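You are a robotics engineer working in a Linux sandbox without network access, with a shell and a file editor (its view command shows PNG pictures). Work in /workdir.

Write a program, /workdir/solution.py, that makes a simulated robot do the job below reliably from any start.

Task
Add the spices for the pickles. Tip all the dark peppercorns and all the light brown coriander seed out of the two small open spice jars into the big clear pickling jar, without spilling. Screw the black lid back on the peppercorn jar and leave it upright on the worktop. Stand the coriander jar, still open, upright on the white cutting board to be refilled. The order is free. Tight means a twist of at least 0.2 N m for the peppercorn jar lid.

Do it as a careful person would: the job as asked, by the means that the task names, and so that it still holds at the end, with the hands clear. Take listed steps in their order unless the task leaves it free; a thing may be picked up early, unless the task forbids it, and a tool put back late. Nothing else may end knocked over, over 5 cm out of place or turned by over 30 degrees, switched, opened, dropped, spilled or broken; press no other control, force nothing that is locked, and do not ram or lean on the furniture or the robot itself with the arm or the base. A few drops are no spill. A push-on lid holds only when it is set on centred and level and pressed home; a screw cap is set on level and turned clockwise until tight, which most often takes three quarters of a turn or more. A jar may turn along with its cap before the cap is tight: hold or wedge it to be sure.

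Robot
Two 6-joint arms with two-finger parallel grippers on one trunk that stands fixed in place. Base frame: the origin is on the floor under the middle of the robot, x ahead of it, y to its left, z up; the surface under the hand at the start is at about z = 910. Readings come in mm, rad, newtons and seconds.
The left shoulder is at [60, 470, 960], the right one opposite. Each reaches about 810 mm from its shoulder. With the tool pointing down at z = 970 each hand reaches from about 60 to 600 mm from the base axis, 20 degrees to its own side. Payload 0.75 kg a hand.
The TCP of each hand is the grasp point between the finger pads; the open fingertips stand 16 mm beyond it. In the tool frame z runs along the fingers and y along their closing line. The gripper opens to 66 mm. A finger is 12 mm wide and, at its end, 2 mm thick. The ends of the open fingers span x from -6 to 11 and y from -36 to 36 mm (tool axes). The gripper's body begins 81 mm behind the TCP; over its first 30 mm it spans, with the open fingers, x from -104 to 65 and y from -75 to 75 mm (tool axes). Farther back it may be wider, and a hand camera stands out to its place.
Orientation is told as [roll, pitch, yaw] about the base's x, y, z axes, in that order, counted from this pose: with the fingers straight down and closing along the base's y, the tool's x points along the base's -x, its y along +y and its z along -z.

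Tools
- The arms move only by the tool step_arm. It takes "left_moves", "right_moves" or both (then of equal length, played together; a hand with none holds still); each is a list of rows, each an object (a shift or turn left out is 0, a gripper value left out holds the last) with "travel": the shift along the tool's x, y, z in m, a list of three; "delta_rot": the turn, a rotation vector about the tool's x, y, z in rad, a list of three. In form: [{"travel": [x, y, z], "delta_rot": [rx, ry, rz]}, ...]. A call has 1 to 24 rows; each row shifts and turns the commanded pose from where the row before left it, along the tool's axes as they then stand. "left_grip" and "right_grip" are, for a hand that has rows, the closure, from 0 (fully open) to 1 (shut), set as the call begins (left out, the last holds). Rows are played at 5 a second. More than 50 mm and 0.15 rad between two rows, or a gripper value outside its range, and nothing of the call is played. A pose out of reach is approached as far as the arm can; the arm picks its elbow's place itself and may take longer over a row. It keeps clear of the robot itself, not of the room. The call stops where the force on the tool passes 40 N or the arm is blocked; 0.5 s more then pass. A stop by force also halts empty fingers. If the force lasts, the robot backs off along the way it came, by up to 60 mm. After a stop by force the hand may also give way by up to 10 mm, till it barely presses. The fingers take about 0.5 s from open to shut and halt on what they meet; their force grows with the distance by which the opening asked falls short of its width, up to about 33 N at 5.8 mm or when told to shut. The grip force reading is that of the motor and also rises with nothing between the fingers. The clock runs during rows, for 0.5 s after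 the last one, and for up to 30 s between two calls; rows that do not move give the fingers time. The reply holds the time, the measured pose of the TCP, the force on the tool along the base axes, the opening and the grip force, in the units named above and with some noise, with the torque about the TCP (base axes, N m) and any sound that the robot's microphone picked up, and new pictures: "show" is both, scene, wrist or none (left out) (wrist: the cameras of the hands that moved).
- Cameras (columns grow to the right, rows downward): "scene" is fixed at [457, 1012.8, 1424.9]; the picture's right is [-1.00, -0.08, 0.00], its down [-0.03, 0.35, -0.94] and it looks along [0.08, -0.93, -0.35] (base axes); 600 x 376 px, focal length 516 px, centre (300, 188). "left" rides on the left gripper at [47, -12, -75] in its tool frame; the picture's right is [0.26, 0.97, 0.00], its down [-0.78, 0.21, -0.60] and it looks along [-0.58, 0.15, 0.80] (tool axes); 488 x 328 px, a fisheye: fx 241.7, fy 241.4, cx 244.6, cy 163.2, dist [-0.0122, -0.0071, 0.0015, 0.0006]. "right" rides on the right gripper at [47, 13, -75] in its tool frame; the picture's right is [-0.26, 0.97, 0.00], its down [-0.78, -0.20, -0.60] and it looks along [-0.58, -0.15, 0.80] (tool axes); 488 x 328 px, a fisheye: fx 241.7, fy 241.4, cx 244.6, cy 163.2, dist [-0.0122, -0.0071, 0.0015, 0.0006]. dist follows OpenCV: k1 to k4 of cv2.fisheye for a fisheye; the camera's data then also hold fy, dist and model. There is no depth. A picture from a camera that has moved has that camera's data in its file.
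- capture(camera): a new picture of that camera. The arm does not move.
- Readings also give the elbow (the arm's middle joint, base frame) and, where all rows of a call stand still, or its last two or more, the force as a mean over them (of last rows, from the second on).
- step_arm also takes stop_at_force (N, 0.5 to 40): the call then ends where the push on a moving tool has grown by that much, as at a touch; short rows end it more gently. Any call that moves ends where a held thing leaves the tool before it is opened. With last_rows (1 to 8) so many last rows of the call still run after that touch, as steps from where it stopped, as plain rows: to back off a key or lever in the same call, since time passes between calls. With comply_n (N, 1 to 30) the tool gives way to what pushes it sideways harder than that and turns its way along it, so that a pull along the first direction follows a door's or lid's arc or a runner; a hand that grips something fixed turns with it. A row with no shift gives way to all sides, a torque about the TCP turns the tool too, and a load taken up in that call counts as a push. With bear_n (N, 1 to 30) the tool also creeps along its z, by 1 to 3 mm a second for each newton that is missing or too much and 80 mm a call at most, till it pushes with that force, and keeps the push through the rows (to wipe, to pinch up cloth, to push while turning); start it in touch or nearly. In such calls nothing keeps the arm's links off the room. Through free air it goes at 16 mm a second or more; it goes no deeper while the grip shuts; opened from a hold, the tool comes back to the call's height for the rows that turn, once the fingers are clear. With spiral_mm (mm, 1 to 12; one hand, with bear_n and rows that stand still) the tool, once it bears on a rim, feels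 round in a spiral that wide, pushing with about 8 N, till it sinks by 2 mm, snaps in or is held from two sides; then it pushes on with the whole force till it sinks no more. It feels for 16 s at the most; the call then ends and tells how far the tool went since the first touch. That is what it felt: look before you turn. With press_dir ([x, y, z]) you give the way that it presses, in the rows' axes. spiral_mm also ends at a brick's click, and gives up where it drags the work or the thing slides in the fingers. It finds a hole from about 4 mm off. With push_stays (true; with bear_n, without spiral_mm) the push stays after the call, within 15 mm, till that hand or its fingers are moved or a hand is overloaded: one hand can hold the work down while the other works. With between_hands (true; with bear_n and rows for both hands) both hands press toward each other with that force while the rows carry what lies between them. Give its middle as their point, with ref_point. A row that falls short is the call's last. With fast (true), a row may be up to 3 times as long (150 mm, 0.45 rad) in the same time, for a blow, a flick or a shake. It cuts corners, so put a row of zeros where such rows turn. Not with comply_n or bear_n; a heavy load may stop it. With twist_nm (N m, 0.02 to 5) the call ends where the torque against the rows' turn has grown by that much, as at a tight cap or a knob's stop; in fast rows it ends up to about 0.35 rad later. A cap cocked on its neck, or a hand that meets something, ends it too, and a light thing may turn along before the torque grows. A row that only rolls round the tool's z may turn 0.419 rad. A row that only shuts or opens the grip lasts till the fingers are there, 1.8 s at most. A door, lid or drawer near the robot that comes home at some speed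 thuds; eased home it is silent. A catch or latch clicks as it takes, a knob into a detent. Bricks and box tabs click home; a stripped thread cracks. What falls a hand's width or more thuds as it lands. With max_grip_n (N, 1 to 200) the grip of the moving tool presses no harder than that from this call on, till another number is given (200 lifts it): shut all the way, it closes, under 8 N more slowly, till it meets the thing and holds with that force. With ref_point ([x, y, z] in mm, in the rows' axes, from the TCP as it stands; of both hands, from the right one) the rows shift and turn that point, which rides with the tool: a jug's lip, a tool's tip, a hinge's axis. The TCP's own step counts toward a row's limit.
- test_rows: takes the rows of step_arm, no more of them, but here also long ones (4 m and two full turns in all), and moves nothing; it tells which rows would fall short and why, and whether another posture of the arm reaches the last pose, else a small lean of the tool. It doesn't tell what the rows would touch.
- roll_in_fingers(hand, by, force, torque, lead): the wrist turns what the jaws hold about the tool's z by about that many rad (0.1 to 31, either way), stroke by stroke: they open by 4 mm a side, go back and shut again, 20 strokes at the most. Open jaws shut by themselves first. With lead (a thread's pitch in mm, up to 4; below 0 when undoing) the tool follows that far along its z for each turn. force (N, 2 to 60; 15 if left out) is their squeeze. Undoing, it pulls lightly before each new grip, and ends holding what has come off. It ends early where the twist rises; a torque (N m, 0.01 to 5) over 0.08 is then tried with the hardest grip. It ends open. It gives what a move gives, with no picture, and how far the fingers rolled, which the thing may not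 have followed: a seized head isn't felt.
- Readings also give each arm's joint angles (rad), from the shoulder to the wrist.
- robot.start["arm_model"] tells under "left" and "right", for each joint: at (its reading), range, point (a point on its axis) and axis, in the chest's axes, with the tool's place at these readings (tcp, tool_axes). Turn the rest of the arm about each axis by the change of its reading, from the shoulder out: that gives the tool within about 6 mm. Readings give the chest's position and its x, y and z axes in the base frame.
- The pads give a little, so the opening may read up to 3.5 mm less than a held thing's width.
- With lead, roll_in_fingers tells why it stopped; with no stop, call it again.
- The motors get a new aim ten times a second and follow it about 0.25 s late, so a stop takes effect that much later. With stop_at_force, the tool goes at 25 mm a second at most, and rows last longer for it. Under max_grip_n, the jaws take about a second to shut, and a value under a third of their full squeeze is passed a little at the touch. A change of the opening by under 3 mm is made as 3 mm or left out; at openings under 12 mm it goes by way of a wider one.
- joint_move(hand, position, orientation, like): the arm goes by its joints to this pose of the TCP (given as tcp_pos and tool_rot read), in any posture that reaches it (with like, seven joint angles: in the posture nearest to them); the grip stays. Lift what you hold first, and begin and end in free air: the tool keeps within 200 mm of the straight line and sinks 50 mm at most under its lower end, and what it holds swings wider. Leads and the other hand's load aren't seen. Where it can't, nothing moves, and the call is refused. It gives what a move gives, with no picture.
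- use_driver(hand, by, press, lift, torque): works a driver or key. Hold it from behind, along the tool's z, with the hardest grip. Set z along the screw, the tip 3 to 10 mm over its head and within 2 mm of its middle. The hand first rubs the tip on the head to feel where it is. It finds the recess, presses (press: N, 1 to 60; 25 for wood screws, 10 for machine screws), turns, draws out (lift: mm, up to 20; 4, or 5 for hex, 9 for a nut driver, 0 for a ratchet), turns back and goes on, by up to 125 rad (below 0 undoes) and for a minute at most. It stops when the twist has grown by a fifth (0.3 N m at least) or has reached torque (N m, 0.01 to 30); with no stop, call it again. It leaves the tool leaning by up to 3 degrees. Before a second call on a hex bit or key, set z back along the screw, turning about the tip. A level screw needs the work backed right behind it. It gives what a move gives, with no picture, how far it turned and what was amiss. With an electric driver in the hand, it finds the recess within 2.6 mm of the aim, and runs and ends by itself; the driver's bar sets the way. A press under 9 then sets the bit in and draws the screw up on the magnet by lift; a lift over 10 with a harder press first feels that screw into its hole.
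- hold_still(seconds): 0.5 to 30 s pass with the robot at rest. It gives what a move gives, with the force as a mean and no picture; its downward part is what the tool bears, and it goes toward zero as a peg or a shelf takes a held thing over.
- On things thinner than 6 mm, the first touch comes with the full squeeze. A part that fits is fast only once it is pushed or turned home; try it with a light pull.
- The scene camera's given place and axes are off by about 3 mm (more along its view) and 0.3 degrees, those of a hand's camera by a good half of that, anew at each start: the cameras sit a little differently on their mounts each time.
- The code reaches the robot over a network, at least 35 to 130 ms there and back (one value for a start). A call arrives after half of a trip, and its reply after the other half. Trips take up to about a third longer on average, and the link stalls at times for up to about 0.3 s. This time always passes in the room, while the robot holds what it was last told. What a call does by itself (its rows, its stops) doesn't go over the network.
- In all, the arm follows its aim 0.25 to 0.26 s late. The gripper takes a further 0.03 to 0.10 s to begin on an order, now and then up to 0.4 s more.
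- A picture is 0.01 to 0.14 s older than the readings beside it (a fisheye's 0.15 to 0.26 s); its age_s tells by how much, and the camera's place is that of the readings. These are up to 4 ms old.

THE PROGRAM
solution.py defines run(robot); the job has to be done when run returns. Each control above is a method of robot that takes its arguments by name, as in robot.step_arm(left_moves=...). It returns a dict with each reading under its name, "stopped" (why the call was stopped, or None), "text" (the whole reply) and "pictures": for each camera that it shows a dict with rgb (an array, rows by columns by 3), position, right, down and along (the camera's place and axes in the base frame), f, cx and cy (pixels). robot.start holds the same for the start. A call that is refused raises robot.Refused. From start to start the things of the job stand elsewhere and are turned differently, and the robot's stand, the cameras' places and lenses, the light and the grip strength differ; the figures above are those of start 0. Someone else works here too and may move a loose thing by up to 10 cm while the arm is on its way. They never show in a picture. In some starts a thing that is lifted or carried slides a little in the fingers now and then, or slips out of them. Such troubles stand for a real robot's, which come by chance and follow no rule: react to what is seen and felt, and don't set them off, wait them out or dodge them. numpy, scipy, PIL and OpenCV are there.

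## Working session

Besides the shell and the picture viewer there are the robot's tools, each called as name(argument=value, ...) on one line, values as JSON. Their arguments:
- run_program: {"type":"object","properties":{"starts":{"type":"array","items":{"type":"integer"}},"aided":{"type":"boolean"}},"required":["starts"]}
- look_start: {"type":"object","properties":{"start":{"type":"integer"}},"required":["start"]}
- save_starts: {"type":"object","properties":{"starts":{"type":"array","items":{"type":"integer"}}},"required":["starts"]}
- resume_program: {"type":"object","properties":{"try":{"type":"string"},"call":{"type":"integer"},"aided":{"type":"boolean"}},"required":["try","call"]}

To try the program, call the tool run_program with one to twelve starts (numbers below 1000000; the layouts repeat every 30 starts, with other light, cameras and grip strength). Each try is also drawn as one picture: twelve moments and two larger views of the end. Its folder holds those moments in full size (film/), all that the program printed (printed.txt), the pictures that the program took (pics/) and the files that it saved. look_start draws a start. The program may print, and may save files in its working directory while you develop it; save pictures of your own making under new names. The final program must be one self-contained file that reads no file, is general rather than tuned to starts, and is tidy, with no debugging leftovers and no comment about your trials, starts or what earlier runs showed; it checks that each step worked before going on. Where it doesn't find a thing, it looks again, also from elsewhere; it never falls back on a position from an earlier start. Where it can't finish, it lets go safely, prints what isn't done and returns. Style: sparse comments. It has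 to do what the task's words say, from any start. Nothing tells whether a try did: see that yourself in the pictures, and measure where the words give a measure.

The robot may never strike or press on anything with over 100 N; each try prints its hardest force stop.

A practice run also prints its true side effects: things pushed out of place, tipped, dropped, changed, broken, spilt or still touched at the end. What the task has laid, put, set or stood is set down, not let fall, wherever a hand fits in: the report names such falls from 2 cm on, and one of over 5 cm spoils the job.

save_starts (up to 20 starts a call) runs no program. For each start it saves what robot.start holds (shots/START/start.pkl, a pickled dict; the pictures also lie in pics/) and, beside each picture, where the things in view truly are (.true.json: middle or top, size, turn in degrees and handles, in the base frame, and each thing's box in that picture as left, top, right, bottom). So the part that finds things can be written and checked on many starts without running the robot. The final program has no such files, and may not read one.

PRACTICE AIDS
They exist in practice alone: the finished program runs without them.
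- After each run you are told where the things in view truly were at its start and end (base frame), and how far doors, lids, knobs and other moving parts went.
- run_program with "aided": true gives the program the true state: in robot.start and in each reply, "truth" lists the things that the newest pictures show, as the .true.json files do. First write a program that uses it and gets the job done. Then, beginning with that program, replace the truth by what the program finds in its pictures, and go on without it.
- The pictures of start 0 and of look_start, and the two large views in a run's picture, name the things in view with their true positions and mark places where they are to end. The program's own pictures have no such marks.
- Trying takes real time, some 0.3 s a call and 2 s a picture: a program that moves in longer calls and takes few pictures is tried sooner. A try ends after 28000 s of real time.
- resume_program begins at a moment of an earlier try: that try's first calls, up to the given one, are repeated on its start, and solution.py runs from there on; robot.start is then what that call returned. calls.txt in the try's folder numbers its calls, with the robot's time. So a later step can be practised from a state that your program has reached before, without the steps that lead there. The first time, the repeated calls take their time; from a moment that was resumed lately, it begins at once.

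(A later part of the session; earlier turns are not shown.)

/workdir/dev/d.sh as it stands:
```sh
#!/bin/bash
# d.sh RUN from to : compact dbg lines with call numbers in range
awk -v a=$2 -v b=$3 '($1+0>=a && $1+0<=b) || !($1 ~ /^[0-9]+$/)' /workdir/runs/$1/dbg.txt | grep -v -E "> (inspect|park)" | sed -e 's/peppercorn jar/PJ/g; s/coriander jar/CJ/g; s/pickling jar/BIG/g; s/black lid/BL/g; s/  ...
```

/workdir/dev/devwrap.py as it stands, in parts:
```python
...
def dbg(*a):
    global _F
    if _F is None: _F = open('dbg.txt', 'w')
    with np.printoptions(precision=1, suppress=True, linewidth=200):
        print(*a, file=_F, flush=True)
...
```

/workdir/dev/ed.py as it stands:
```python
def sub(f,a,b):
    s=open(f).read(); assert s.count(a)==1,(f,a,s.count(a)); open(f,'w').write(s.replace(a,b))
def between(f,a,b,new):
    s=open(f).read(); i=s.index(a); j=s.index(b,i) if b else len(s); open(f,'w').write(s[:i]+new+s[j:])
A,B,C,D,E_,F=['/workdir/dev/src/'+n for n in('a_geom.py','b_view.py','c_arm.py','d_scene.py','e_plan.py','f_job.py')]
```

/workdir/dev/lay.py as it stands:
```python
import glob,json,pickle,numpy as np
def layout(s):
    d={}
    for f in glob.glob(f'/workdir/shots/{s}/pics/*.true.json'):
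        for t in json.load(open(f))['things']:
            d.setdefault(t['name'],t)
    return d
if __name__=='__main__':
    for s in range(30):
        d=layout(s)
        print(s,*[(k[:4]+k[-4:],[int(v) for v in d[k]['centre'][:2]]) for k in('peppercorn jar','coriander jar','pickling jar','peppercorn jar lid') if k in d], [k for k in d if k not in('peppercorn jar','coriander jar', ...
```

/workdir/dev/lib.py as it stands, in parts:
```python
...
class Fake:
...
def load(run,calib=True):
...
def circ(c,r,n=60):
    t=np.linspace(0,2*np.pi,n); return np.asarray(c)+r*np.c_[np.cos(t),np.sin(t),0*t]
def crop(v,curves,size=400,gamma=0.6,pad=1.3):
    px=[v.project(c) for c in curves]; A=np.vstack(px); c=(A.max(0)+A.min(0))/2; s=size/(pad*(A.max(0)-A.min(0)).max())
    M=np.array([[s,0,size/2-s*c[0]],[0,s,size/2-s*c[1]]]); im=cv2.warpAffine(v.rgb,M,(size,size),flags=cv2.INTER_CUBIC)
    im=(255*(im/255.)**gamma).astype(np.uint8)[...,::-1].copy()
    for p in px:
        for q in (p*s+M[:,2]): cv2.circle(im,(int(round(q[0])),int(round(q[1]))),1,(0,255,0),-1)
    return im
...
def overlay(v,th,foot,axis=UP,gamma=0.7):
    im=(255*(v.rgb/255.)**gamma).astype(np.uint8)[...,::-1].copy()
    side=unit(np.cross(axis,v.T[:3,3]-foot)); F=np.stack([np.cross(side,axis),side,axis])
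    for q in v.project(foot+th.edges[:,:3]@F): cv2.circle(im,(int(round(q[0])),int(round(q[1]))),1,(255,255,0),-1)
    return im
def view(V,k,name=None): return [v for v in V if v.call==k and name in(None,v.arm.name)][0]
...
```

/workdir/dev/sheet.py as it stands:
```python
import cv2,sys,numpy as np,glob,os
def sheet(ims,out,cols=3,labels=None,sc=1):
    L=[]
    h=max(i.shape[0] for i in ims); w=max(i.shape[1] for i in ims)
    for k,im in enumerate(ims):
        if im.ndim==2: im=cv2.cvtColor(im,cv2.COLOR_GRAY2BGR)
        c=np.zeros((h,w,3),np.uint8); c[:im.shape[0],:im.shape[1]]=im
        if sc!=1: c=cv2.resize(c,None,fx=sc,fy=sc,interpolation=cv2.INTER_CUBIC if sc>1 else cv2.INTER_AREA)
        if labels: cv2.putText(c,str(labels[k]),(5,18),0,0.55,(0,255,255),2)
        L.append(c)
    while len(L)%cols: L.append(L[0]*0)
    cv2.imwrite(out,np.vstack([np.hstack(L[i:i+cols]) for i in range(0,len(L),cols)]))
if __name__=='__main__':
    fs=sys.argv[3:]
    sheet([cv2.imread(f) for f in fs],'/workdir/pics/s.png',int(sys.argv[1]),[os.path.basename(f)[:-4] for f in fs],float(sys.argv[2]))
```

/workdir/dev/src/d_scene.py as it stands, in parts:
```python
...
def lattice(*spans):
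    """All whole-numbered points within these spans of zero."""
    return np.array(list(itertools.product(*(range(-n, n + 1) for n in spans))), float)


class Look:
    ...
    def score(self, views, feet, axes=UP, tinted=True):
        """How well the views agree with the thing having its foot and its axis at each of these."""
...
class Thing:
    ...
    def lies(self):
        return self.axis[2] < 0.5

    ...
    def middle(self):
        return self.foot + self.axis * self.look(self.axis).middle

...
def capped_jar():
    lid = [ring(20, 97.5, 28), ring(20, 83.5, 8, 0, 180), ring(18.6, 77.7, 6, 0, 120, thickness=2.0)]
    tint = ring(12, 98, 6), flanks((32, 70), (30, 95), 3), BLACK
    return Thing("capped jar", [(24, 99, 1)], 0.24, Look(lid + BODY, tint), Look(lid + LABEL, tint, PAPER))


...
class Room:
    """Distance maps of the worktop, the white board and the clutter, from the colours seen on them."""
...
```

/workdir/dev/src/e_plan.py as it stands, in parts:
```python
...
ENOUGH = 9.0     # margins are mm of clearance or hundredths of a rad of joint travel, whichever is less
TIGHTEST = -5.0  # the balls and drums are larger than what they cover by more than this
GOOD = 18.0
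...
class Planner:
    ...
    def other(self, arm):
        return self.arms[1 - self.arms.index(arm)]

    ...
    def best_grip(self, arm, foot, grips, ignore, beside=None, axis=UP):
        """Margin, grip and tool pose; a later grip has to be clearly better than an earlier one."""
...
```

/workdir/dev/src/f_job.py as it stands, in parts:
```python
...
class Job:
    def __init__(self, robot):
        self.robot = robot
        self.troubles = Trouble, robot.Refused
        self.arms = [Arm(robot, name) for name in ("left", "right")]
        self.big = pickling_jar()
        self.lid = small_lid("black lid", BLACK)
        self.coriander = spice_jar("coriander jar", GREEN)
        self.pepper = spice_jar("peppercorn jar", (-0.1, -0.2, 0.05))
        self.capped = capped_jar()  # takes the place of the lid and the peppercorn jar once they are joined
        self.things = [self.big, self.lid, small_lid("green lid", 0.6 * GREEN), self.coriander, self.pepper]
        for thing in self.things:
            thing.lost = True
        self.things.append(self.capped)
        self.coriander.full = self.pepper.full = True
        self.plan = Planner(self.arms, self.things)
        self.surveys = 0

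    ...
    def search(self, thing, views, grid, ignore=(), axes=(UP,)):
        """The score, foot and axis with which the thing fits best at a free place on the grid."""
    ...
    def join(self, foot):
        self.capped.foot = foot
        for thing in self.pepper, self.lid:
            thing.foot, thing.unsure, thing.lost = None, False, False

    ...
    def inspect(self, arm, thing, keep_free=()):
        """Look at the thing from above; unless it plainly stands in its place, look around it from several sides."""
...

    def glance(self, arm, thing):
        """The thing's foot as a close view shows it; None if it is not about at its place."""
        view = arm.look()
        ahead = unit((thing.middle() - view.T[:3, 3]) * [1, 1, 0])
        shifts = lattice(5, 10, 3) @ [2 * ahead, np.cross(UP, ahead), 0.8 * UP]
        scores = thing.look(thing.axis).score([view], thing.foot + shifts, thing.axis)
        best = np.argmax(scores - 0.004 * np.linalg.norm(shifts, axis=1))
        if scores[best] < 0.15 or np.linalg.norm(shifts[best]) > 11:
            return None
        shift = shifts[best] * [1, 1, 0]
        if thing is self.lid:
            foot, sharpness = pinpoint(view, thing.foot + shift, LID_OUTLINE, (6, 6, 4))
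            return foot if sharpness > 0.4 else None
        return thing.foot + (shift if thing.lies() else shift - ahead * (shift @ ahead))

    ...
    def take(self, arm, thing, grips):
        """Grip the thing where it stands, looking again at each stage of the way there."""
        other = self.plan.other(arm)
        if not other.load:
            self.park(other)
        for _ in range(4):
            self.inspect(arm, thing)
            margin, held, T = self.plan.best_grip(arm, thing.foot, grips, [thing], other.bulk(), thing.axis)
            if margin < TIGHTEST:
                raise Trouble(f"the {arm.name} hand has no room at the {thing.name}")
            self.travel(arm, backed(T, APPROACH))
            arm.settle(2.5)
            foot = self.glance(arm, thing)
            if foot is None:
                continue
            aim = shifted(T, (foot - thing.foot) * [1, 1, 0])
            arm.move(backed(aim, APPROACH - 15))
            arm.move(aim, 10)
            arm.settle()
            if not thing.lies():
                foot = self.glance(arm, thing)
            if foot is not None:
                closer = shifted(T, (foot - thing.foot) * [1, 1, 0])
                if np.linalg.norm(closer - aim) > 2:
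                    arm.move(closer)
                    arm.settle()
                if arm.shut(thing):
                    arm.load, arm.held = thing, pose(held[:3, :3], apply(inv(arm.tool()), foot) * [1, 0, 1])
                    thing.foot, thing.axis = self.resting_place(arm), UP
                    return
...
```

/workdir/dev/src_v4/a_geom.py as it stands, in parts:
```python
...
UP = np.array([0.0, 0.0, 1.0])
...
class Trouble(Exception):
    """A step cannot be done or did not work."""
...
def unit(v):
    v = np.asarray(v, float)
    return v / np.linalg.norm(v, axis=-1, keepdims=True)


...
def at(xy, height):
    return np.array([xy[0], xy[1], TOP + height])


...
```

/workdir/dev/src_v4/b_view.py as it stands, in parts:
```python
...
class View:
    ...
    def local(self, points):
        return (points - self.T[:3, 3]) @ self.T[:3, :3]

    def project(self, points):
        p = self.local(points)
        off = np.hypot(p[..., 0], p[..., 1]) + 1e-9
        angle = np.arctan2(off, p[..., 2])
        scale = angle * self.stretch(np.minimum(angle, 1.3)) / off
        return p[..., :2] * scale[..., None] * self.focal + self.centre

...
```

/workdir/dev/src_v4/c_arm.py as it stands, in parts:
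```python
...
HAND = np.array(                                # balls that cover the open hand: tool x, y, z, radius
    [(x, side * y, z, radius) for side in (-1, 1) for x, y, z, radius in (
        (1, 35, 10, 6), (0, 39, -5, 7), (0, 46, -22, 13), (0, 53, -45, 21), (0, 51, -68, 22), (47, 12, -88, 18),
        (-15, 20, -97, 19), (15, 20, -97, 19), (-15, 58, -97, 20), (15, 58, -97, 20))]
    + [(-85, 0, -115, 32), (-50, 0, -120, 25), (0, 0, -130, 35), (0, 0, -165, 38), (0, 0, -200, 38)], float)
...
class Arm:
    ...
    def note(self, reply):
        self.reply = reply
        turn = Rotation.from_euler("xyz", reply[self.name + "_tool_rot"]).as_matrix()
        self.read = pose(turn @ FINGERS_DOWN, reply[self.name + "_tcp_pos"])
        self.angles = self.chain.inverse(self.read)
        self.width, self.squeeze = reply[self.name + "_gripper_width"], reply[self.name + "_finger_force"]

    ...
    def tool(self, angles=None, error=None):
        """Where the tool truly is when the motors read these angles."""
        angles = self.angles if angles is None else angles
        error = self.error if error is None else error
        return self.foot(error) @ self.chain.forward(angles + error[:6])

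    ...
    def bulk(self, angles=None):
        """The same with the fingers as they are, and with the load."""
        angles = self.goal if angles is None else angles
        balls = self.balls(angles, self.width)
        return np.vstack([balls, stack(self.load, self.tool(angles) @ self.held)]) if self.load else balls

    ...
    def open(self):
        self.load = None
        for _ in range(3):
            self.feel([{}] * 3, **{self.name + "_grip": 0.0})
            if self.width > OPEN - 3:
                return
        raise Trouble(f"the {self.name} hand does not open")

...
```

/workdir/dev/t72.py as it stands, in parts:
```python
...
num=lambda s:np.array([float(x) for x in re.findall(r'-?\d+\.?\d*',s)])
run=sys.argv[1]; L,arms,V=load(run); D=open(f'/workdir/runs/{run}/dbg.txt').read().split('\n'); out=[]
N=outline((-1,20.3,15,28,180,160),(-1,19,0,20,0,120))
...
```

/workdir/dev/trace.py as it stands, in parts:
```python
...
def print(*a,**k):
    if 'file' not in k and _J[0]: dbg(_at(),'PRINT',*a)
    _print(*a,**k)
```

```bash
cd /workdir/dev; ./d.sh 029_start203 0 175 130 | grep -v settled | head -60; echo; k=$(grep -m1 "no room" ../runs/029_start153/dbg.txt | cut -d' ' -f1); ./d.sh 029_start153 $((k-16)) $((k+30)) 130 | grep -v settled
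```

```text
0 0s > survey
40 86s search BIG 18 140 0.21 [509.1 164.4] err [9.1 -7.6] 
40 86s search BL 18 140 0.36 [388.8 214.1] err [8.8 -5.9] 
40 86s search green lid 18 140 0.32 [360. 14.5] err [5. -5.5] 
40 86s search CJ 18 140 0.18 [522.3 51.6] err [5.3 -6.4] 
40 86s search PJ 18 140 0.21 [387.6 290.9] err [10.6 -6.1] 
40 86s > empty CJ
40 86s > take right CJ 
42 121s search CJ 1 12 0.35 [523.1 52.] err [6.1 -6.] 
47 130s glance CJ [0. 0. 0.] err [6.1 -6.]
51 135s glance CJ [0.5 -0.8 0.] err [6.6 -6.8]
53 138s > put right [312. -56.]
56 147s refit CJ 0.25 foot [-0.4 0. 2.4] -6.5 err [4.9 -6.8 -1.3] tilt 6/0 w 44.9
62 156s glance CJ [1. 0.1 0.] err [4. -5.9]
62 156s > take left CJ 
66 168s search CJ 1 12 0.31 [313.6 -55.2] err [4.6 -5.2] 
69 175s glance CJ [1. 0.1 0.] err [5.6 -5.1]
75 182s glance CJ [1. 0.2 0.] err [5.6 -5.]
77 185s > pour left right
79 190s search BIG 1 6 0.20 [511.4 168.2] err [11.4 -3.8] 
79 190s search BIG 1 110 0.20 [511.4 168.2] err [11.4 -3.8] 
83 198s refit CJ 0.27 foot [-1.3 0. 3.] -3.0 err [8.4 -6.1 -0.6] tilt 61/61 w 45.6
84 199s search BIG 1 6 0.21 [511.4 170.6] err [11.4 -1.4] 
84 199s search BIG 1 110 0.21 [511.4 170.6] err [11.4 -1.4] 
93 216s refit CJ 0.23 foot [0. 0. 0.] 0.0 err [8.7 -6.6 -2.4] tilt 146/149 w 45.6
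97 224s seeds 0.00
98 229s > stand_on_board
98 229s > put left [312. -56.]
100 233s refit CJ 0.23 foot [0. 0. 0.] 0.0 err [5.2 -6. -0.5] tilt 1/3 w 45.6
105 240s glance CJ [2. 0.2 0.] err [6. -6.8]
105 240s > take right CJ 
109 251s search CJ 1 12 0.31 [311.6 -56.8] err [3.6 -7.8] 
113 260s glance CJ [1. 0.1 0.] err [4.6 -7.7]
118 265s glance CJ REFUSED
122 274s search CJ 1 12 0.31 [311.2 -57.5] err [3.2 -8.5] 
126 282s glance CJ [1. 0.2 0.] err [4.2 -8.3]
130 287s glance CJ REFUSED
134 296s search CJ 1 12 0.30 [311.2 -55.9] err [3.2 -6.9] 
138 304s glance CJ [2. 0.3 0.] err [5.2 -6.6]
145 312s glance CJ REFUSED
149 321s search CJ 1 12 0.30 [310.8 -57.8] err [2.8 -8.8] 
153 329s glance CJ [2. 0.4 0.] err [4.8 -8.4]
158 335s glance CJ REFUSED
159 337s PRINT Trouble: the CJ could not be gripped
161 339s > release left
161 339s > release right
163 345s > survey

146 340s pin lid 0.68 [-1.1 0.6 0.2] err [1.9 0.2] z 956 t 1
146 340s refit BL 0.44 foot [0.6 0. -0.1] 0.0 err [2.5 -0.8 1.] tilt 0/1 w 39.0
153 349s pin lid 0.60 [0.5 -0.2 5.] err [2.5 -1.2] z 917 t 0
153 349s glance BL [0.5 -0.2 5.] err [2.5 -1.2]
153 349s > take right PJ 
157 362s search PJ 1 12 0.12 [320.8 242.7] err [-14.2 -43.3] 
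159 365s search PJ 1 12 0.14 [325.4 243.8] err [-9.6 -42.2] 
161 369s search PJ 1 12 0.09 [318.8 240.8] err [-16.2 -45.2] 
161 369s search PJ 3 112 0.30 [336.9 284.5] err [1.9 -1.5] 
161 369s PRINT Trouble: the right hand has no room at the PJ
163 372s > release right
164 377s > release left
164 377s > cap
164 377s > take left PJ 
166 381s search PJ 1 12 0.33 [336.1 286.9] err [1.1 0.9] 
170 390s glance PJ [0. 0. 0.] err [1.1 0.9]
174 395s glance PJ [0.8 0.6 0.] err [1.9 1.5]
176 398s > put left [328. 120.]
178 402s refit PJ 0.24 foot [2. 0. -2.] 0.0 err [2.5 4.3 -1.1] tilt 0/1 w 45.6
184 410s glance PJ [-1. -0. 0.] err [2. 6.]
184 410s > take right PJ 
188 422s search PJ 1 12 0.32 [327.9 114.7] err [2.9 0.7] 
```

```bash
cd /workdir/dev; export OMP_NUM_THREADS=1; grep -h "REFUSED" ../runs/02[689]_*/dbg.txt | wc -l; grep -c "REFUSED" ../runs/02[689]_*/dbg.txt | grep -v ":0" | sed 's/.*runs.//; s/.dbg.txt//' | tr '\n' ' '; ./d.sh 029_start203 163 260 130 | grep -v settled | head -24; cat > t78.py <<'EOF'
exec(open('lib.py').read())
L,arms,V=load('029_start165')
job=Job(Fake(L[0][2])); job.arms[:]=arms; job.plan.room=Room(V[:18],L[0][1]['specks'])
for k in (161,163,164,165,168,169,170):
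    for a in arms: a.note(L[k][2]); a.goal=a.angles
    A,B=arms[0].bulk(),arms[1].bulk(); d=np.linalg.norm(A[:,None,:3]-B[None,:,:3],axis=2)-A[:,3:]-B[:,3]; i,j=np.unravel_index(d.argmin(),d.shape)
    print(k,'gap %.1f'%d.min(),HAND[i-9],HAND[j-9],arms[0].tool()[:3,3],arms[1].tool()[:3,3],L[k][2]['left_wrist_force'],L[k][2]['right_wrist_force'])
EOF
python3 t78.py; cat > t79.py <<'EOF'
exec(open('lib.py').read())
L,arms,V=load('029_start203'); job=Job(Fake(L[0][2])); th=job.coriander; ims=[]
for k in (113,118,130,145):
    v=view(V,k); t=[t for t in v.truth if t['name']=='coriander jar'][0]; f=at(np.array(t['centre'][:2])+[4.5,-7.5],0)
    ahead = unit((f - v.T[:3, 3]) * [1, 1, 0]); shifts = lattice(5, 10, 3) @ [2 * ahead, np.cross(UP, ahead), 0.8 * UP]
    s=th.standing.score([v],f+shifts); b=np.argmax(s-0.004*np.linalg.norm(shifts,axis=1)); print(k,s[b],shifts[b],th.standing.score([v],f),th.standing.score([v],f,tinted=False))
    ims.append(overlay(v,th.standing,f))
cv2.imwrite('/workdir/pics/s.png',np.vstack([np.hstack(ims[:2]),np.hstack(ims[2:])]))
EOF
python3 t79.py
```

```text
17
026_start71:1 028_start126:1 028_start129:1 028_start147:2 029_start143:4 029_start163:1 029_start165:2 029_start203:5 163 345s > survey
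204 434s search CJ 18 140 0.22 [312.4 -54.5] err [4.4 -5.5] 
204 434s search CJ 18 140 0.16 [362.2 -81.7 934.] LYING err [52.6 13.7] 
204 434s > stand_on_board
204 434s > take right CJ 
206 469s search CJ 1 12 0.30 [313.7 -53.7] err [5.7 -4.7] 
210 477s glance CJ [-1. -0.1 0.] err [4.7 -4.8]
215 483s glance CJ REFUSED
219 491s search CJ 1 12 0.30 [321.6 -43.4] err [13.6 5.6] 
223 500s glance CJ [-9. -0.5 0.] err [4.6 5.1]
229 506s glance CJ [-2. 0.2 0.] err [11.6 5.8]
233 511s > put right [648. -368. 920.]
235 516s refit CJ 0.25 foot [-1.3 0. -2.7] -9.5 err [0.9 -9.1 1.] tilt 10/3 w 42.8
243 527s glance CJ [-0.4 0.9 0.] err [5.6 -6.1]
243 527s > empty PJ
243 527s > take left PJ 
246 535s search PJ 1 12 0.28 [384.8 291.8] err [7.8 -5.2] 
249 542s glance PJ [-1.6 -1.2 0.] err [6.2 -6.4]
254 548s glance PJ [1.4 1.4 0.] err [9.2 -3.8]
258 553s > pour left right
260 559s search BIG 1 6 0.20 [508. 162.5] err [8. -9.5] 
260 559s search BIG 1 110 0.20 [508. 162.5] err [8. -9.5] 
161 gap 10.1 [  1. -35.  10.   6.] [  0. -53. -45.  21.] [ 332.66  118.83 1000.51] [294.78 173.14 972.28] [2.8, -1.5, 6.5] [0.7, 3.7, 5.5]
163 gap 9.6 [  1. -35.  10.   6.] [  0. -53. -45.  21.] [337.06 119.31 986.7 ] [294.88 173.14 972.28] [2.0, -3.9, 7.1] [1.1, 2.6, 4.7]
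164 gap 8.1 [  0. -53. -45.  21.] [  0. -53. -45.  21.] [346.76 125.12 946.09] [297.32 171.94 972.85] [9.7, 2.0, 21.3] [-1.6, -3.3, 1.9]
165 gap 3.7 [  0. -53. -45.  21.] [  0. -53. -45.  21.] [343.01 127.25 927.83] [295.09 172.58 972.33] [13.4, 6.2, 19.6] [-3.2, -2.2, 3.8]
168 gap 2.7 [ 15. -58. -97.  20.] [-15. -58. -97.  20.] [340.11 126.74 926.73] [292.96 172.85 972.05] [11.9, 29.5, 13.0] [-8.3, -7.1, 5.8]
169 gap 2.8 [ 15. -58. -97.  20.] [-15. -58. -97.  20.] [340.11 126.54 926.73] [292.97 172.76 972.07] [15.4, 22.7, 16.5] [-6.6, -6.6, 6.0]
170 gap 3.0 [  0. -53. -45.  21.] [  0. -53. -45.  21.] [339.   129.35 933.5 ] [292.67 172.83 977.17] [8.8, -8.2, 6.3] [-1.7, -3.3, -1.0]
113 0.29682990503690826 [0. 0. 0.] [0.3] [0.17]
118 0.14319509225696833 [ 1.13 -1.93 -2.4 ] [0.12] [0.12]
130 0.10902121587071319 [0. 0. 0.] [0.11] [0.11]
145 0.14543253777514736 [0.85 2.07 0.8 ] [0.12] [0.12]
```

View /workdir/pics/s.png

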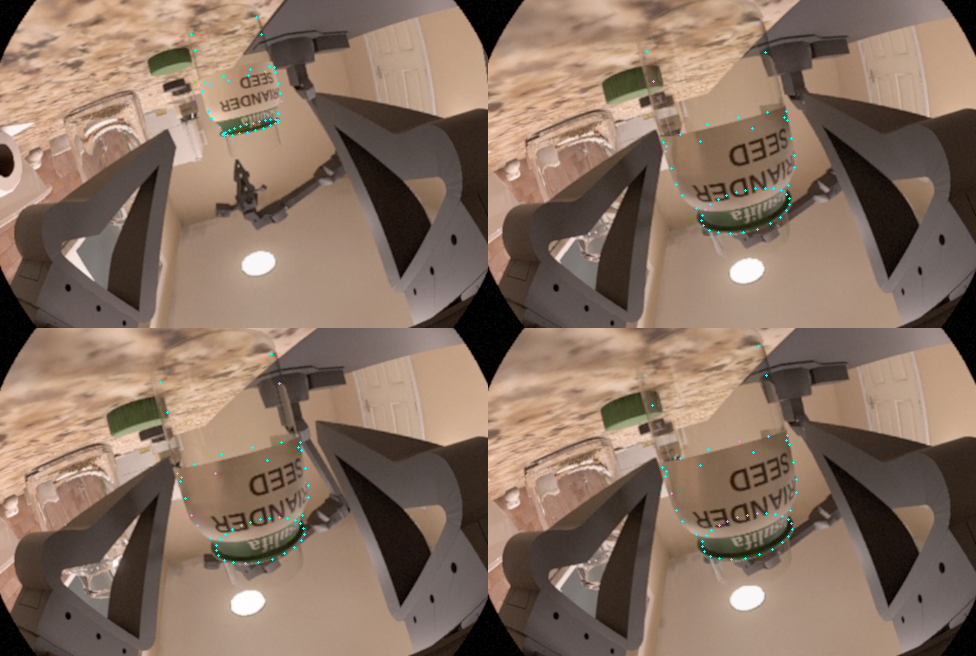

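```bash
cd /workdir/dev; export OMP_NUM_THREADS=1; cat > t80.py <<'EOF'
exec(open('lib.py').read())
run=sys.argv[1]; L,arms,V=load(run); D=open(f'/workdir/runs/{run}/dbg.txt').read().split('\n')
G=[]
for k in range(40,len(L)):
    for a in arms: a.note(L[k][2]); a.goal=a.angles
    A,B=arms[0].bulk(),arms[1].bulk(); d=np.linalg.norm(A[:,None,:3]-B[None,:,:3],axis=2)-A[:,3:]-B[:,3]; i,j=np.unravel_index(d.argmin(),d.shape)
    G.append((d.min(),k,i-9,j-9))
ph=[(int(l.split()[0]),' '.join(l.split()[3:6])) for l in D if ' > ' in l and 'park' not in l and 'inspect' not in l]
best={}
for g,k,i,j in G:
    p=[n for c,n in ph if c<k][-1]
    if g<best.get(p,(25,))[0]: best[p]=(g,k,i,j)
print(run[2:],*['%s %.0f @%d (%s|%s)'%(p,g,k,*[','.join('%d'%x for x in HAND[q][:3]) for q in(i,j)]) for p,(g,k,i,j) in best.items()],sep='; ')
# final-stage glance scores and null scores
job=Job(Fake(L[0][2])); out=[]; prev=None
for l in D:
    if ' glance ' in l and 'lid' not in l:
        k=int(l.split()[0]); v=view(V,k); nm=' '.join(l.split()[3:5]); th={'coriander jar':job.coriander,'peppercorn jar':job.pepper,'capped jar':job.capped}[nm]
        t=[t for t in v.truth if t['name']==nm.replace('capped','peppercorn')]
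        if not t or t[0]['tilt']>10: continue
        T=v.arm.tool(v.angles); c=np.array(t[0]['centre']); far=np.linalg.norm((c-T[:3,3])[:2])
        f=np.r_[T[:2,3],c[2]-46]
        ahead = unit((f - v.T[:3, 3]) * [1, 1, 0]); shifts = lattice(5, 10, 3) @ [2 * ahead, np.cross(UP, ahead), 0.8 * UP]
        s=th.standing.score([v],f+shifts); b=np.argmax(s-0.004*np.linalg.norm(shifts,axis=1))
        out.append((far,s[b],np.linalg.norm(shifts[b]),'REF' in l,run,k))
pickle.dump(out,open(f'/workdir/runs/{run}/gl.pkl','wb'))
EOF
ls ../runs | grep -E "^02[689]_" | xargs -P2 -n1 python3 t80.py | cut -c1-230; python3 - <<'EOF'
import pickle,glob,numpy as np
O=[o for f in glob.glob('/workdir/runs/02*/gl.pkl') for o in pickle.load(open(f,'rb'))]
np.set_printoptions(precision=2,linewidth=200)
print('there',np.percentile([o[1] for o in O if o[0]<22],[0,2,5,10,25,50]),sum(o[0]<22 for o in O))
print('absent',np.percentile([o[1] for o in O if o[0]>40],[50,75,90,95,99,100]))
print([(round(o[0]),round(o[1],2),round(o[2]),o[4][2:],o[5]) for o in O if o[3]])
EOF
```

```text
6_start18; take left black 24 @236 (0,53,-45|0,-46,-22); seat left right 19 @251 (1,35,10|0,46,-22); screw left right 8 @296 (1,-35,10|0,46,-22)
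6_start14; take left black 24 @218 (0,53,-45|1,35,10); seat left right 23 @233 (1,35,10|0,39,-5); screw left right 6 @246 (0,-53,-45|-85,0,-115)
6_start26; seat left right 19 @191 (1,35,10|0,39,-5); screw left right 9 @258 (1,-35,10|0,-46,-22)
6_start60; seat left right 21 @198 (1,35,10|0,46,-22); screw left right 8 @244 (1,-35,10|0,46,-22)
6_start62; take left black 19 @186 (0,53,-45|1,-35,10); seat left right 20 @203 (15,58,-97|-85,0,-115); screw left right 7 @215 (1,-35,10|0,-46,-22)
6_start63; take left black 24 @179 (0,53,-45|0,-46,-22); seat left right 23 @194 (1,35,10|0,46,-22); screw left right 13 @250 (1,35,10|0,46,-22)
6_start67; take left black 13 @162 (-85,0,-115|-85,0,-115); seat left right 21 @172 (1,35,10|0,46,-22); screw left right 13 @184 (1,-35,10|0,-46,-22)
6_start68; seat left right 16 @173 (1,35,10|0,39,-5); screw left right 6 @217 (1,-35,10|0,46,-22)
6_start73; take left black 24 @154 (0,53,-45|0,-46,-22); seat left right 17 @168 (1,35,10|0,46,-22); screw left right 7 @180 (1,-35,10|0,-46,-22)
6_start71; take left black 13 @178 (0,53,-45|0,-46,-22); seat left right 17 @191 (1,35,10|0,46,-22); screw left right 9 @203 (1,-35,10|0,-46,-22)
6_start77; take left black 24 @158 (0,53,-45|1,-35,10); seat left right 21 @171 (1,35,10|0,46,-22); screw left right 10 @218 (1,-35,10|0,46,-22)
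6_start85; seat left right 20 @193 (1,35,10|0,46,-22); screw left right 11 @242 (1,-35,10|0,46,-22)
8_start121; seat left right 20 @195 (1,35,10|0,46,-22); screw left right 8 @207 (1,-35,10|0,-46,-22)
8_start124; seat left right 21 @206 (1,35,10|0,46,-22); screw left right 12 @283 (1,-35,10|0,-46,-22)
8_start125; seat left right 16 @165 (15,58,-97|-85,0,-115); screw left right -0 @179 (0,53,-45|-85,0,-115)
8_start126; take left black 18 @204 (0,-53,-45|0,-53,-45); seat left right 20 @216 (1,35,10|0,46,-22); screw left right 11 @274 (1,35,10|0,46,-22)
8_start129; seat left right 19 @211 (1,35,10|0,46,-22); screw left right 7 @258 (1,-35,10|0,46,-22)
8_start130; seat left right 21 @232 (1,35,10|0,46,-22); screw left right 9 @298 (1,-35,10|0,-46,-22)
8_start132; seat left right 19 @189 (15,58,-97|-85,0,-115); screw left right 9 @256 (1,-35,10|0,-46,-22)
8_start136; take left black 21 @185 (0,53,-45|1,35,10); seat left right 21 @199 (1,35,10|0,46,-22); screw left right 11 @268 (1,35,10|0,46,-22)
8_start139; seat left right 19 @190 (1,35,10|0,46,-22); screw left right 5 @202 (1,-35,10|0,-46,-22)
8_start143; seat left right 18 @253 (1,35,10|0,39,-5); screw left right 10 @310 (1,35,10|0,46,-22)
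8_start147; take left black 21 @268 (0,53,-45|1,-35,10); seat left right 17 @285 (15,58,-97|-85,0,-115); screw left right 7 @338 (0,53,-45|-85,0,-115)
8_start148; pour left right 19 @58 (-85,0,-115|1,-35,10); seat left right 19 @207 (1,35,10|0,46,-22); screw left right 2 @224 (1,35,10|0,46,-22)
9_start150; seat left right 19 @192 (1,35,10|0,46,-22); screw left right 2 @209 (1,35,10|0,53,-45)
9_start143; seat left right 20 @347 (1,35,10|0,46,-22); screw left right 8 @396 (1,-35,10|0,46,-22)
9_start152; take left black 16 @178 (0,-53,-45|0,-46,-22); seat left right 18 @193 (15,58,-97|-85,0,-115); screw left right 11 @265 (1,-35,10|0,-46,-22)
9_start153; seat left right 19 @224 (15,58,-97|-85,0,-115); screw left right 9 @236 (1,-35,10|0,-46,-22)
9_start157; take left black 12 @165 (0,53,-45|0,-53,-45); seat left right 18 @174 (15,58,-97|-85,0,-115); screw left right 7 @186 (1,-35,10|0,-46,-22)
9_start158; seat left right 19 @176 (1,35,10|0,46,-22); screw left right 9 @188 (1,-35,10|0,-46,-22)
9_start161; take left black 19 @162 (0,53,-45|0,-46,-22); seat left right 19 @176 (1,35,10|0,46,-22); screw left right 8 @188 (1,-35,10|0,-46,-22)
9_start165; take left black 2 @171 (0,-53,-45|0,-53,-45); release right -4 @174 (0,-53,-45|0,-53,-45); seat left right 20 @246 (1,35,10|0,46,-22); screw left right 8 @293 (1,-35,10|0,46,-22)
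9_start163; take left black 14 @174 (-85,0,-115|-85,0,-115); seat left right 23 @182 (1,35,10|0,46,-22); screw left right 9 @224 (1,-35,10|0,46,-22)
9_start170; take left black 19 @155 (-85,0,-115|0,-53,-45); seat left right 18 @166 (1,35,10|0,46,-22); screw left right 8 @178 (1,-35,10|0,-46,-22)
9_start203; seat left right 17 @343 (1,35,10|0,39,-5); screw left right 9 @388 (1,-35,10|0,46,-22)
9_start173; seat left right 18 @230 (1,35,10|0,39,-5); screw left right 2 @242 (1,-35,10|0,-46,-22)
there [0.12 0.13 0.14 0.16 0.18 0.22] 142
absent [0.12 0.14 0.19 0.22 0.25 0.29]
[(3, np.float64(0.16), 2, '6_start71', 146), (5, np.float64(0.14), 2, '8_start126', 53), (1, np.float64(0.14), 2, '8_start129', 52), (7, np.float64(0.13), 1, '9_start143', 132), (3, np.float64(0.13), 4, '9_start143', 143), (7, np.float64(0.13), 2, '9_start143', 158), (119, np.float64(0.08), 3, '9_start143', 257), (118, np.float64(0.15), 9, '8_start147', 146), (5, np.float64(0.21), 11, '8_start147', 246), (150, np.float64(0.1), 7, '9_start163', 144), (8, np.float64(0.14), 3, '9_start203', 118), (9, np.float64(0.12), 2, '9_start203', 130), (8, np.float64(0.14), 1, '9_start203', 145), (10, np.float64(0.14), 1, '9_start203', 158), (7, np.float64(0.14), 5, '9_start203', 215), (163, np.float64(0.09), 3, '9_start165', 139)]
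```

```bash
cd /workdir/dev; export OMP_NUM_THREADS=1; python3 - <<'EOF'
exec(open('lib.py').read())
L,arms,V=load('029_start165'); ims=[]
for k in (162,169):
    v=view(V,k); arms[1].note(L[k][2]); arms[1].goal=arms[1].angles; B=arms[1].bulk()[9:]
    im=cv2.resize((255*(v.rgb/255.)**.6).astype(np.uint8)[...,::-1].copy(),None,fx=1.4,fy=1.4)
    for b in B:
        e=unit(b[:3]-v.T[:3,3]); u=unit(np.cross(e,[1,.3,.1])); w=np.cross(e,u); t=np.linspace(0,6.3,40)
        if v.local(b[:3])[2]>20:
          for q in v.project(b[:3]+b[3]*(np.outer(np.cos(t),u)+np.outer(np.sin(t),w))): cv2.circle(im,(int(q[0]*1.4),int(q[1]*1.4)),1,(0,255,0),-1)
    ims.append(im)
cv2.imwrite('/workdir/pics/s.png',np.hstack(ims))
EOF
```

```text
(no output)
```

View /workdir/pics/s.png

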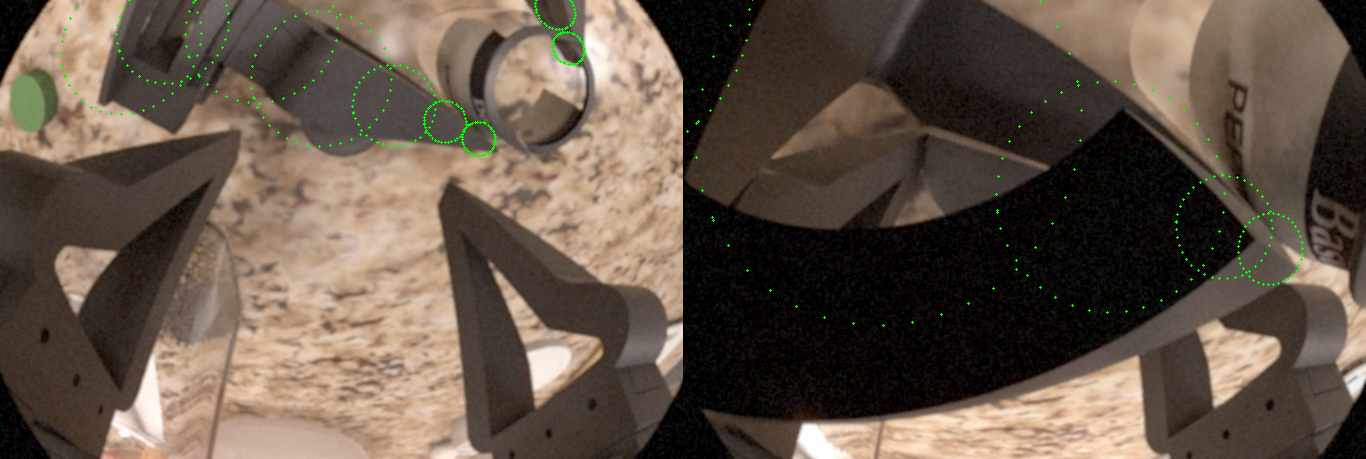

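```bash
cd /workdir/dev; export OMP_NUM_THREADS=1; python3 - <<'EOF'
exec(open('lib.py').read())
L,arms,V=load('029_start203'); job=Job(Fake(L[0][2])); th=job.coriander; ims=[]
for k in (149,206,219):
    v=view(V,k); print(k,v.T[:3,3],L[k][2]['pictures']['right'].get('age_s'),[ (L[j][2]['t'],np.round(L[j][2]['right_tcp_pos'],1)) for j in (k-1,k)])
    t=[t for t in v.truth if t['name']=='coriander jar'][0]; f=at(np.array(t['centre'][:2])+[4,-7],0)
    ims.append(crop(v,[circ(f+77.7*UP,18.6,24),circ(f+43.5*UP,24,16),circ(f,22,12)],400,pad=1.6))
cv2.imwrite('/workdir/pics/s.png',np.hstack(ims))
EOF
grep -h -E "search (peppercorn jar|coriander jar|black lid|capped jar) 1 " ../runs/02[689]_*/dbg.txt | wc -l; cat > t81.py <<'EOF'
import re,glob,numpy as np
num=lambda s:np.array([float(x) for x in re.findall(r'-?\d+\.?\d*',s)])
E=[]
for f in sorted(glob.glob('/workdir/runs/02[689]_*/dbg.txt')):
    D=[l for l in open(f) if 'settled' not in l and ' > ' not in l and ' pin ' not in l]
    for a,b in zip(D,D[1:]):
        if re.search(r'search \w+ jar 1 1',a) and 'pickl' not in a and 'glance' in b and 'err' in b:
            E.append((np.linalg.norm(num(a.split('err')[1])[:2]-num(b.split('err')[1])[:2]),np.linalg.norm(num(a.split('err')[1])[:2]),f.split('/')[3],a.split()[0]))
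print(len(E),np.percentile([e[0] for e in E],[50,90,97,100])); print([e for e in E if e[0]>5 or e[1]>13])
EOF
python3 t81.py
```

```text
149 [ 212.41 -210.1  1170.71] 0.184 [(320.3, array([ 244.2, -173.9, 1089.6])), (321.1, array([ 244.1, -174.7, 1091.6]))]
206 [ 211.75 -213.55 1177.22] 0.171 [(467.8, array([ 244.8, -178.5, 1098.5])), (468.6, array([ 244.8, -177.5, 1099. ]))]
219 [ 214.65 -206.99 1173.37] 0.166 [(490.7, array([ 246.3, -171.7, 1092.3])), (491.4, array([ 246. , -171.6, 1094.1]))]
262
137 [0.98994949 2.02237484 3.92948077 9.01387819]
[(np.float64(5.021951811795888), np.float64(3.3241540277189325), '028_start147', '234'), (np.float64(5.021951811795888), np.float64(3.125699921617557), '028_start147', '250'), (np.float64(9.013878188659973), np.float64(14.707821048680188), '029_start203', '219')]
```

View /workdir/pics/s.png

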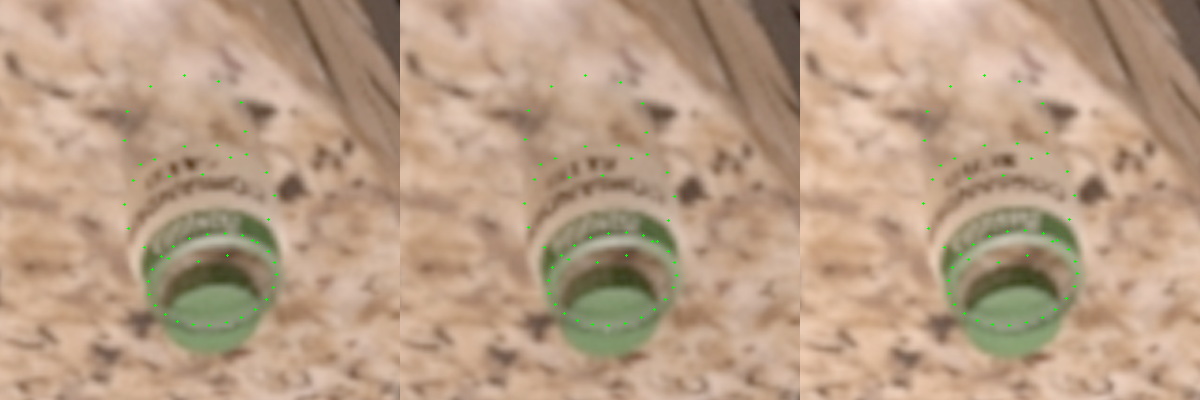

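```bash
cd /workdir/dev; export OMP_NUM_THREADS=1; python3 t22.py $(seq 0 14) > o0.txt & python3 t22.py $(seq 15 29) > o1.txt; wait; cat > e3.py <<'EOF'
from ed import *
sub(C,'''        (1, 35, 10, 6), (0, 39, -5, 7), (0, 46, -22, 13), (0, 53, -45, 21), (0, 51, -68, 22), (47, 12, -88, 18),
        (-15, 20, -97, 19), (15, 20, -97, 19), (-15, 58, -97, 20), (15, 58, -97, 20))]''',
'''        (1, 35, 10, 6), (0, 39, -5, 7), (0, 46, -22, 13), (0, 66, -36, 13), (0, 53, -45, 21), (0, 51, -68, 22),
        (50, 12, -85, 24), (-15, 20, -97, 19), (15, 20, -97, 19), (-17, 60, -95, 23), (17, 60, -95, 23))]''')
sub(E_,'TIGHTEST = -5.0  # the balls and drums are larger than what they cover by more than this','TIGHTEST = -5.0  # where nothing else is possible: the drums and the clutter are drawn generously')
sub(F,'    def glance(self, arm, thing):','    def glance(self, arm, thing, least=0.15):')
sub(F,'        if scores[best] < 0.15 or np','        if scores[best] < least or np')
sub(F,'''            if not thing.lies():
                foot = self.glance(arm, thing)
''','''            if not thing.lies():
                foot = self.glance(arm, thing, 0.09)
''')
sub(F,'''        for _ in range(4):
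            self.inspect(arm, thing)
            margin, held, T = self.plan.best_grip(arm, thing.foot, grips, [thing], other.bulk(), thing.axis)
            if margin < TIGHTEST:
''','''        planned = thing.middle()
        for _ in range(4):
            self.inspect(arm, thing)
            if np.linalg.norm(thing.middle() - planned) > 25:
                raise Trouble(f"the {thing.name} has been moved")
            margin, held, T = self.plan.best_grip(arm, thing.foot, grips, [thing], other.bulk(), thing.axis)
            if margin < (2 if other.load else TIGHTEST):
''')
EOF
python3 e3.py;  python3 t78.py | cut -c1-80; python3 t22.py $(seq 0 14) > n0.txt & python3 t22.py $(seq 15 29) > n1.txt; wait; cat n0.txt n1.txt | cut -c1-200; echo; cat o0.txt o1.txt | awk '{s+=substr($3,2)} END{print s/NR}';  cat n0.txt n1.txt | awk '{s+=substr($3,2)} END{print s/NR}'
```

```text
161 gap 6.2 [ 50. -12. -85.  24.] [ -85.    0. -115.   32.] [ 332.66  118.83 100
163 gap 6.2 [  0. -46. -22.  13.] [-17. -60. -95.  23.] [337.06 119.31 986.7 ] [
164 gap 3.3 [  0. -53. -45.  21.] [-17. -60. -95.  23.] [346.76 125.12 946.09] [
165 gap -8.8 [ 17. -60. -95.  23.] [-17. -60. -95.  23.] [343.01 127.25 927.83] 
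168 gap -10.0 [ 17. -60. -95.  23.] [-17. -60. -95.  23.] [340.11 126.74 926.73]
169 gap -9.9 [ 17. -60. -95.  23.] [-17. -60. -95.  23.] [340.11 126.54 926.73] 
170 gap -8.8 [ 17. -60. -95.  23.] [-17. -60. -95.  23.] [339.   129.35 933.5 ] 

287.233Traceback (most recent call last):
  File "/workdir/dev/t22.py", line 41, in <module>
    try: J.do()
         ~~~~^^
  File "/workdir/dev/src/f_job.py", line 603, in do
    while steps and self.attempt(*steps[0][1:]):
                    ~~~~~~~~~~~~^^^^^^^^^^^^^^^
  File "/workdir/dev/src/f_job.py", line 588, in attempt
    step()
    ~~~~^^
  File "/workdir/dev/src/f_job.py", line 599, in <lambda>
    [("tip the coriander in", lambda: self.empty(self.coriander), [self.coriander, self.big]),
                                      ~~~~~~~~~~^^^^^^^^^^^^^^^^
  File "/workdir/dev/src/f_job.py", line 316, in empty
    self.fetch(arm, jar)
    ~~~~~~~~~~^^^^^^^^^^
  File "/workdir/dev/src/f_job.py", line 303, in fetch
    self.pick(arm, jar, POURING_GRIPS)
    ~~~~~~~~~^^^^^^^^^^^^^^^^^^^^^^^^^
  File "/workdir/dev/src/f_job.py", line 251, in pick
    self.take(arm, thing, grips)
    ~~~~~~~~~^^^^^^^^^^^^^^^^^^^
  File "/workdir/dev/t22.py", line 36, in take
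    m,h,T=J.plan.best_grip(arm,th.foot,grips,[th],J.plan.other(arm).bulk()); out.append('%s:%s%.0f/m%.0f'%(arm.name[0],th.name[:3],math.degrees(math.atan2(-h[2,2],-h[0,2])),m)); f(arm,th,grips)
                                                                                                                                                                                  ~^^^^^^^^^^^^^^
  File "/workdir/dev/src/f_job.py", line 235, in take
    foot = self.glance(arm, thing, 0.09)
TypeError: <lambda>() takes 3 positional arguments but 4 were given
Traceback (most recent call last):
  File "/workdir/dev/t22.py", line 41, in <module>
    try: J.do()
         ~~~~^^
  File "/workdir/dev/src/f_job.py", line 603, in do
    while steps and self.attempt(*steps[0][1:]):
                    ~~~~~~~~~~~~^^^^^^^^^^^^^^^
  File "/workdir/dev/src/f_job.py", line 588, in attempt
    step()
    ~~~~^^
  File "/workdir/dev/src/f_job.py", line 599, in <lambda>
    [("tip the coriander in", lambda: self.empty(self.coriander), [self.coriander, self.big]),
                                      ~~~~~~~~~~^^^^^^^^^^^^^^^^
  File "/workdir/dev/src/f_job.py", line 316, in empty
    self.fetch(arm, jar)
    ~~~~~~~~~~^^^^^^^^^^
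  File "/workdir/dev/src/f_job.py", line 303, in fetch
    self.pick(arm, jar, POURING_GRIPS)
    ~~~~~~~~~^^^^^^^^^^^^^^^^^^^^^^^^^
  File "/workdir/dev/src/f_job.py", line 251, in pick
    self.take(arm, thing, grips)
    ~~~~~~~~~^^^^^^^^^^^^^^^^^^^
  File "/workdir/dev/t22.py", line 36, in take
    m,h,T=J.plan.best_grip(arm,th.foot,grips,[th],J.plan.other(arm).bulk()); out.append('%s:%s%.0f/m%.0f'%(arm.name[0],th.name[:3],math.degrees(math.atan2(-h[2,2],-h[0,2])),m)); f(arm,th,grips)
                                                                                                                                                                                  ~^^^^^^^^^^^^^^
  File "/workdir/dev/src/f_job.py", line 235, in take
    foot = self.glance(arm, thing, 0.09)
TypeError: <lambda>() takes 3 positional arguments but 4 were given
awk: cmd. line:1: fatal: division by zero attempted
```

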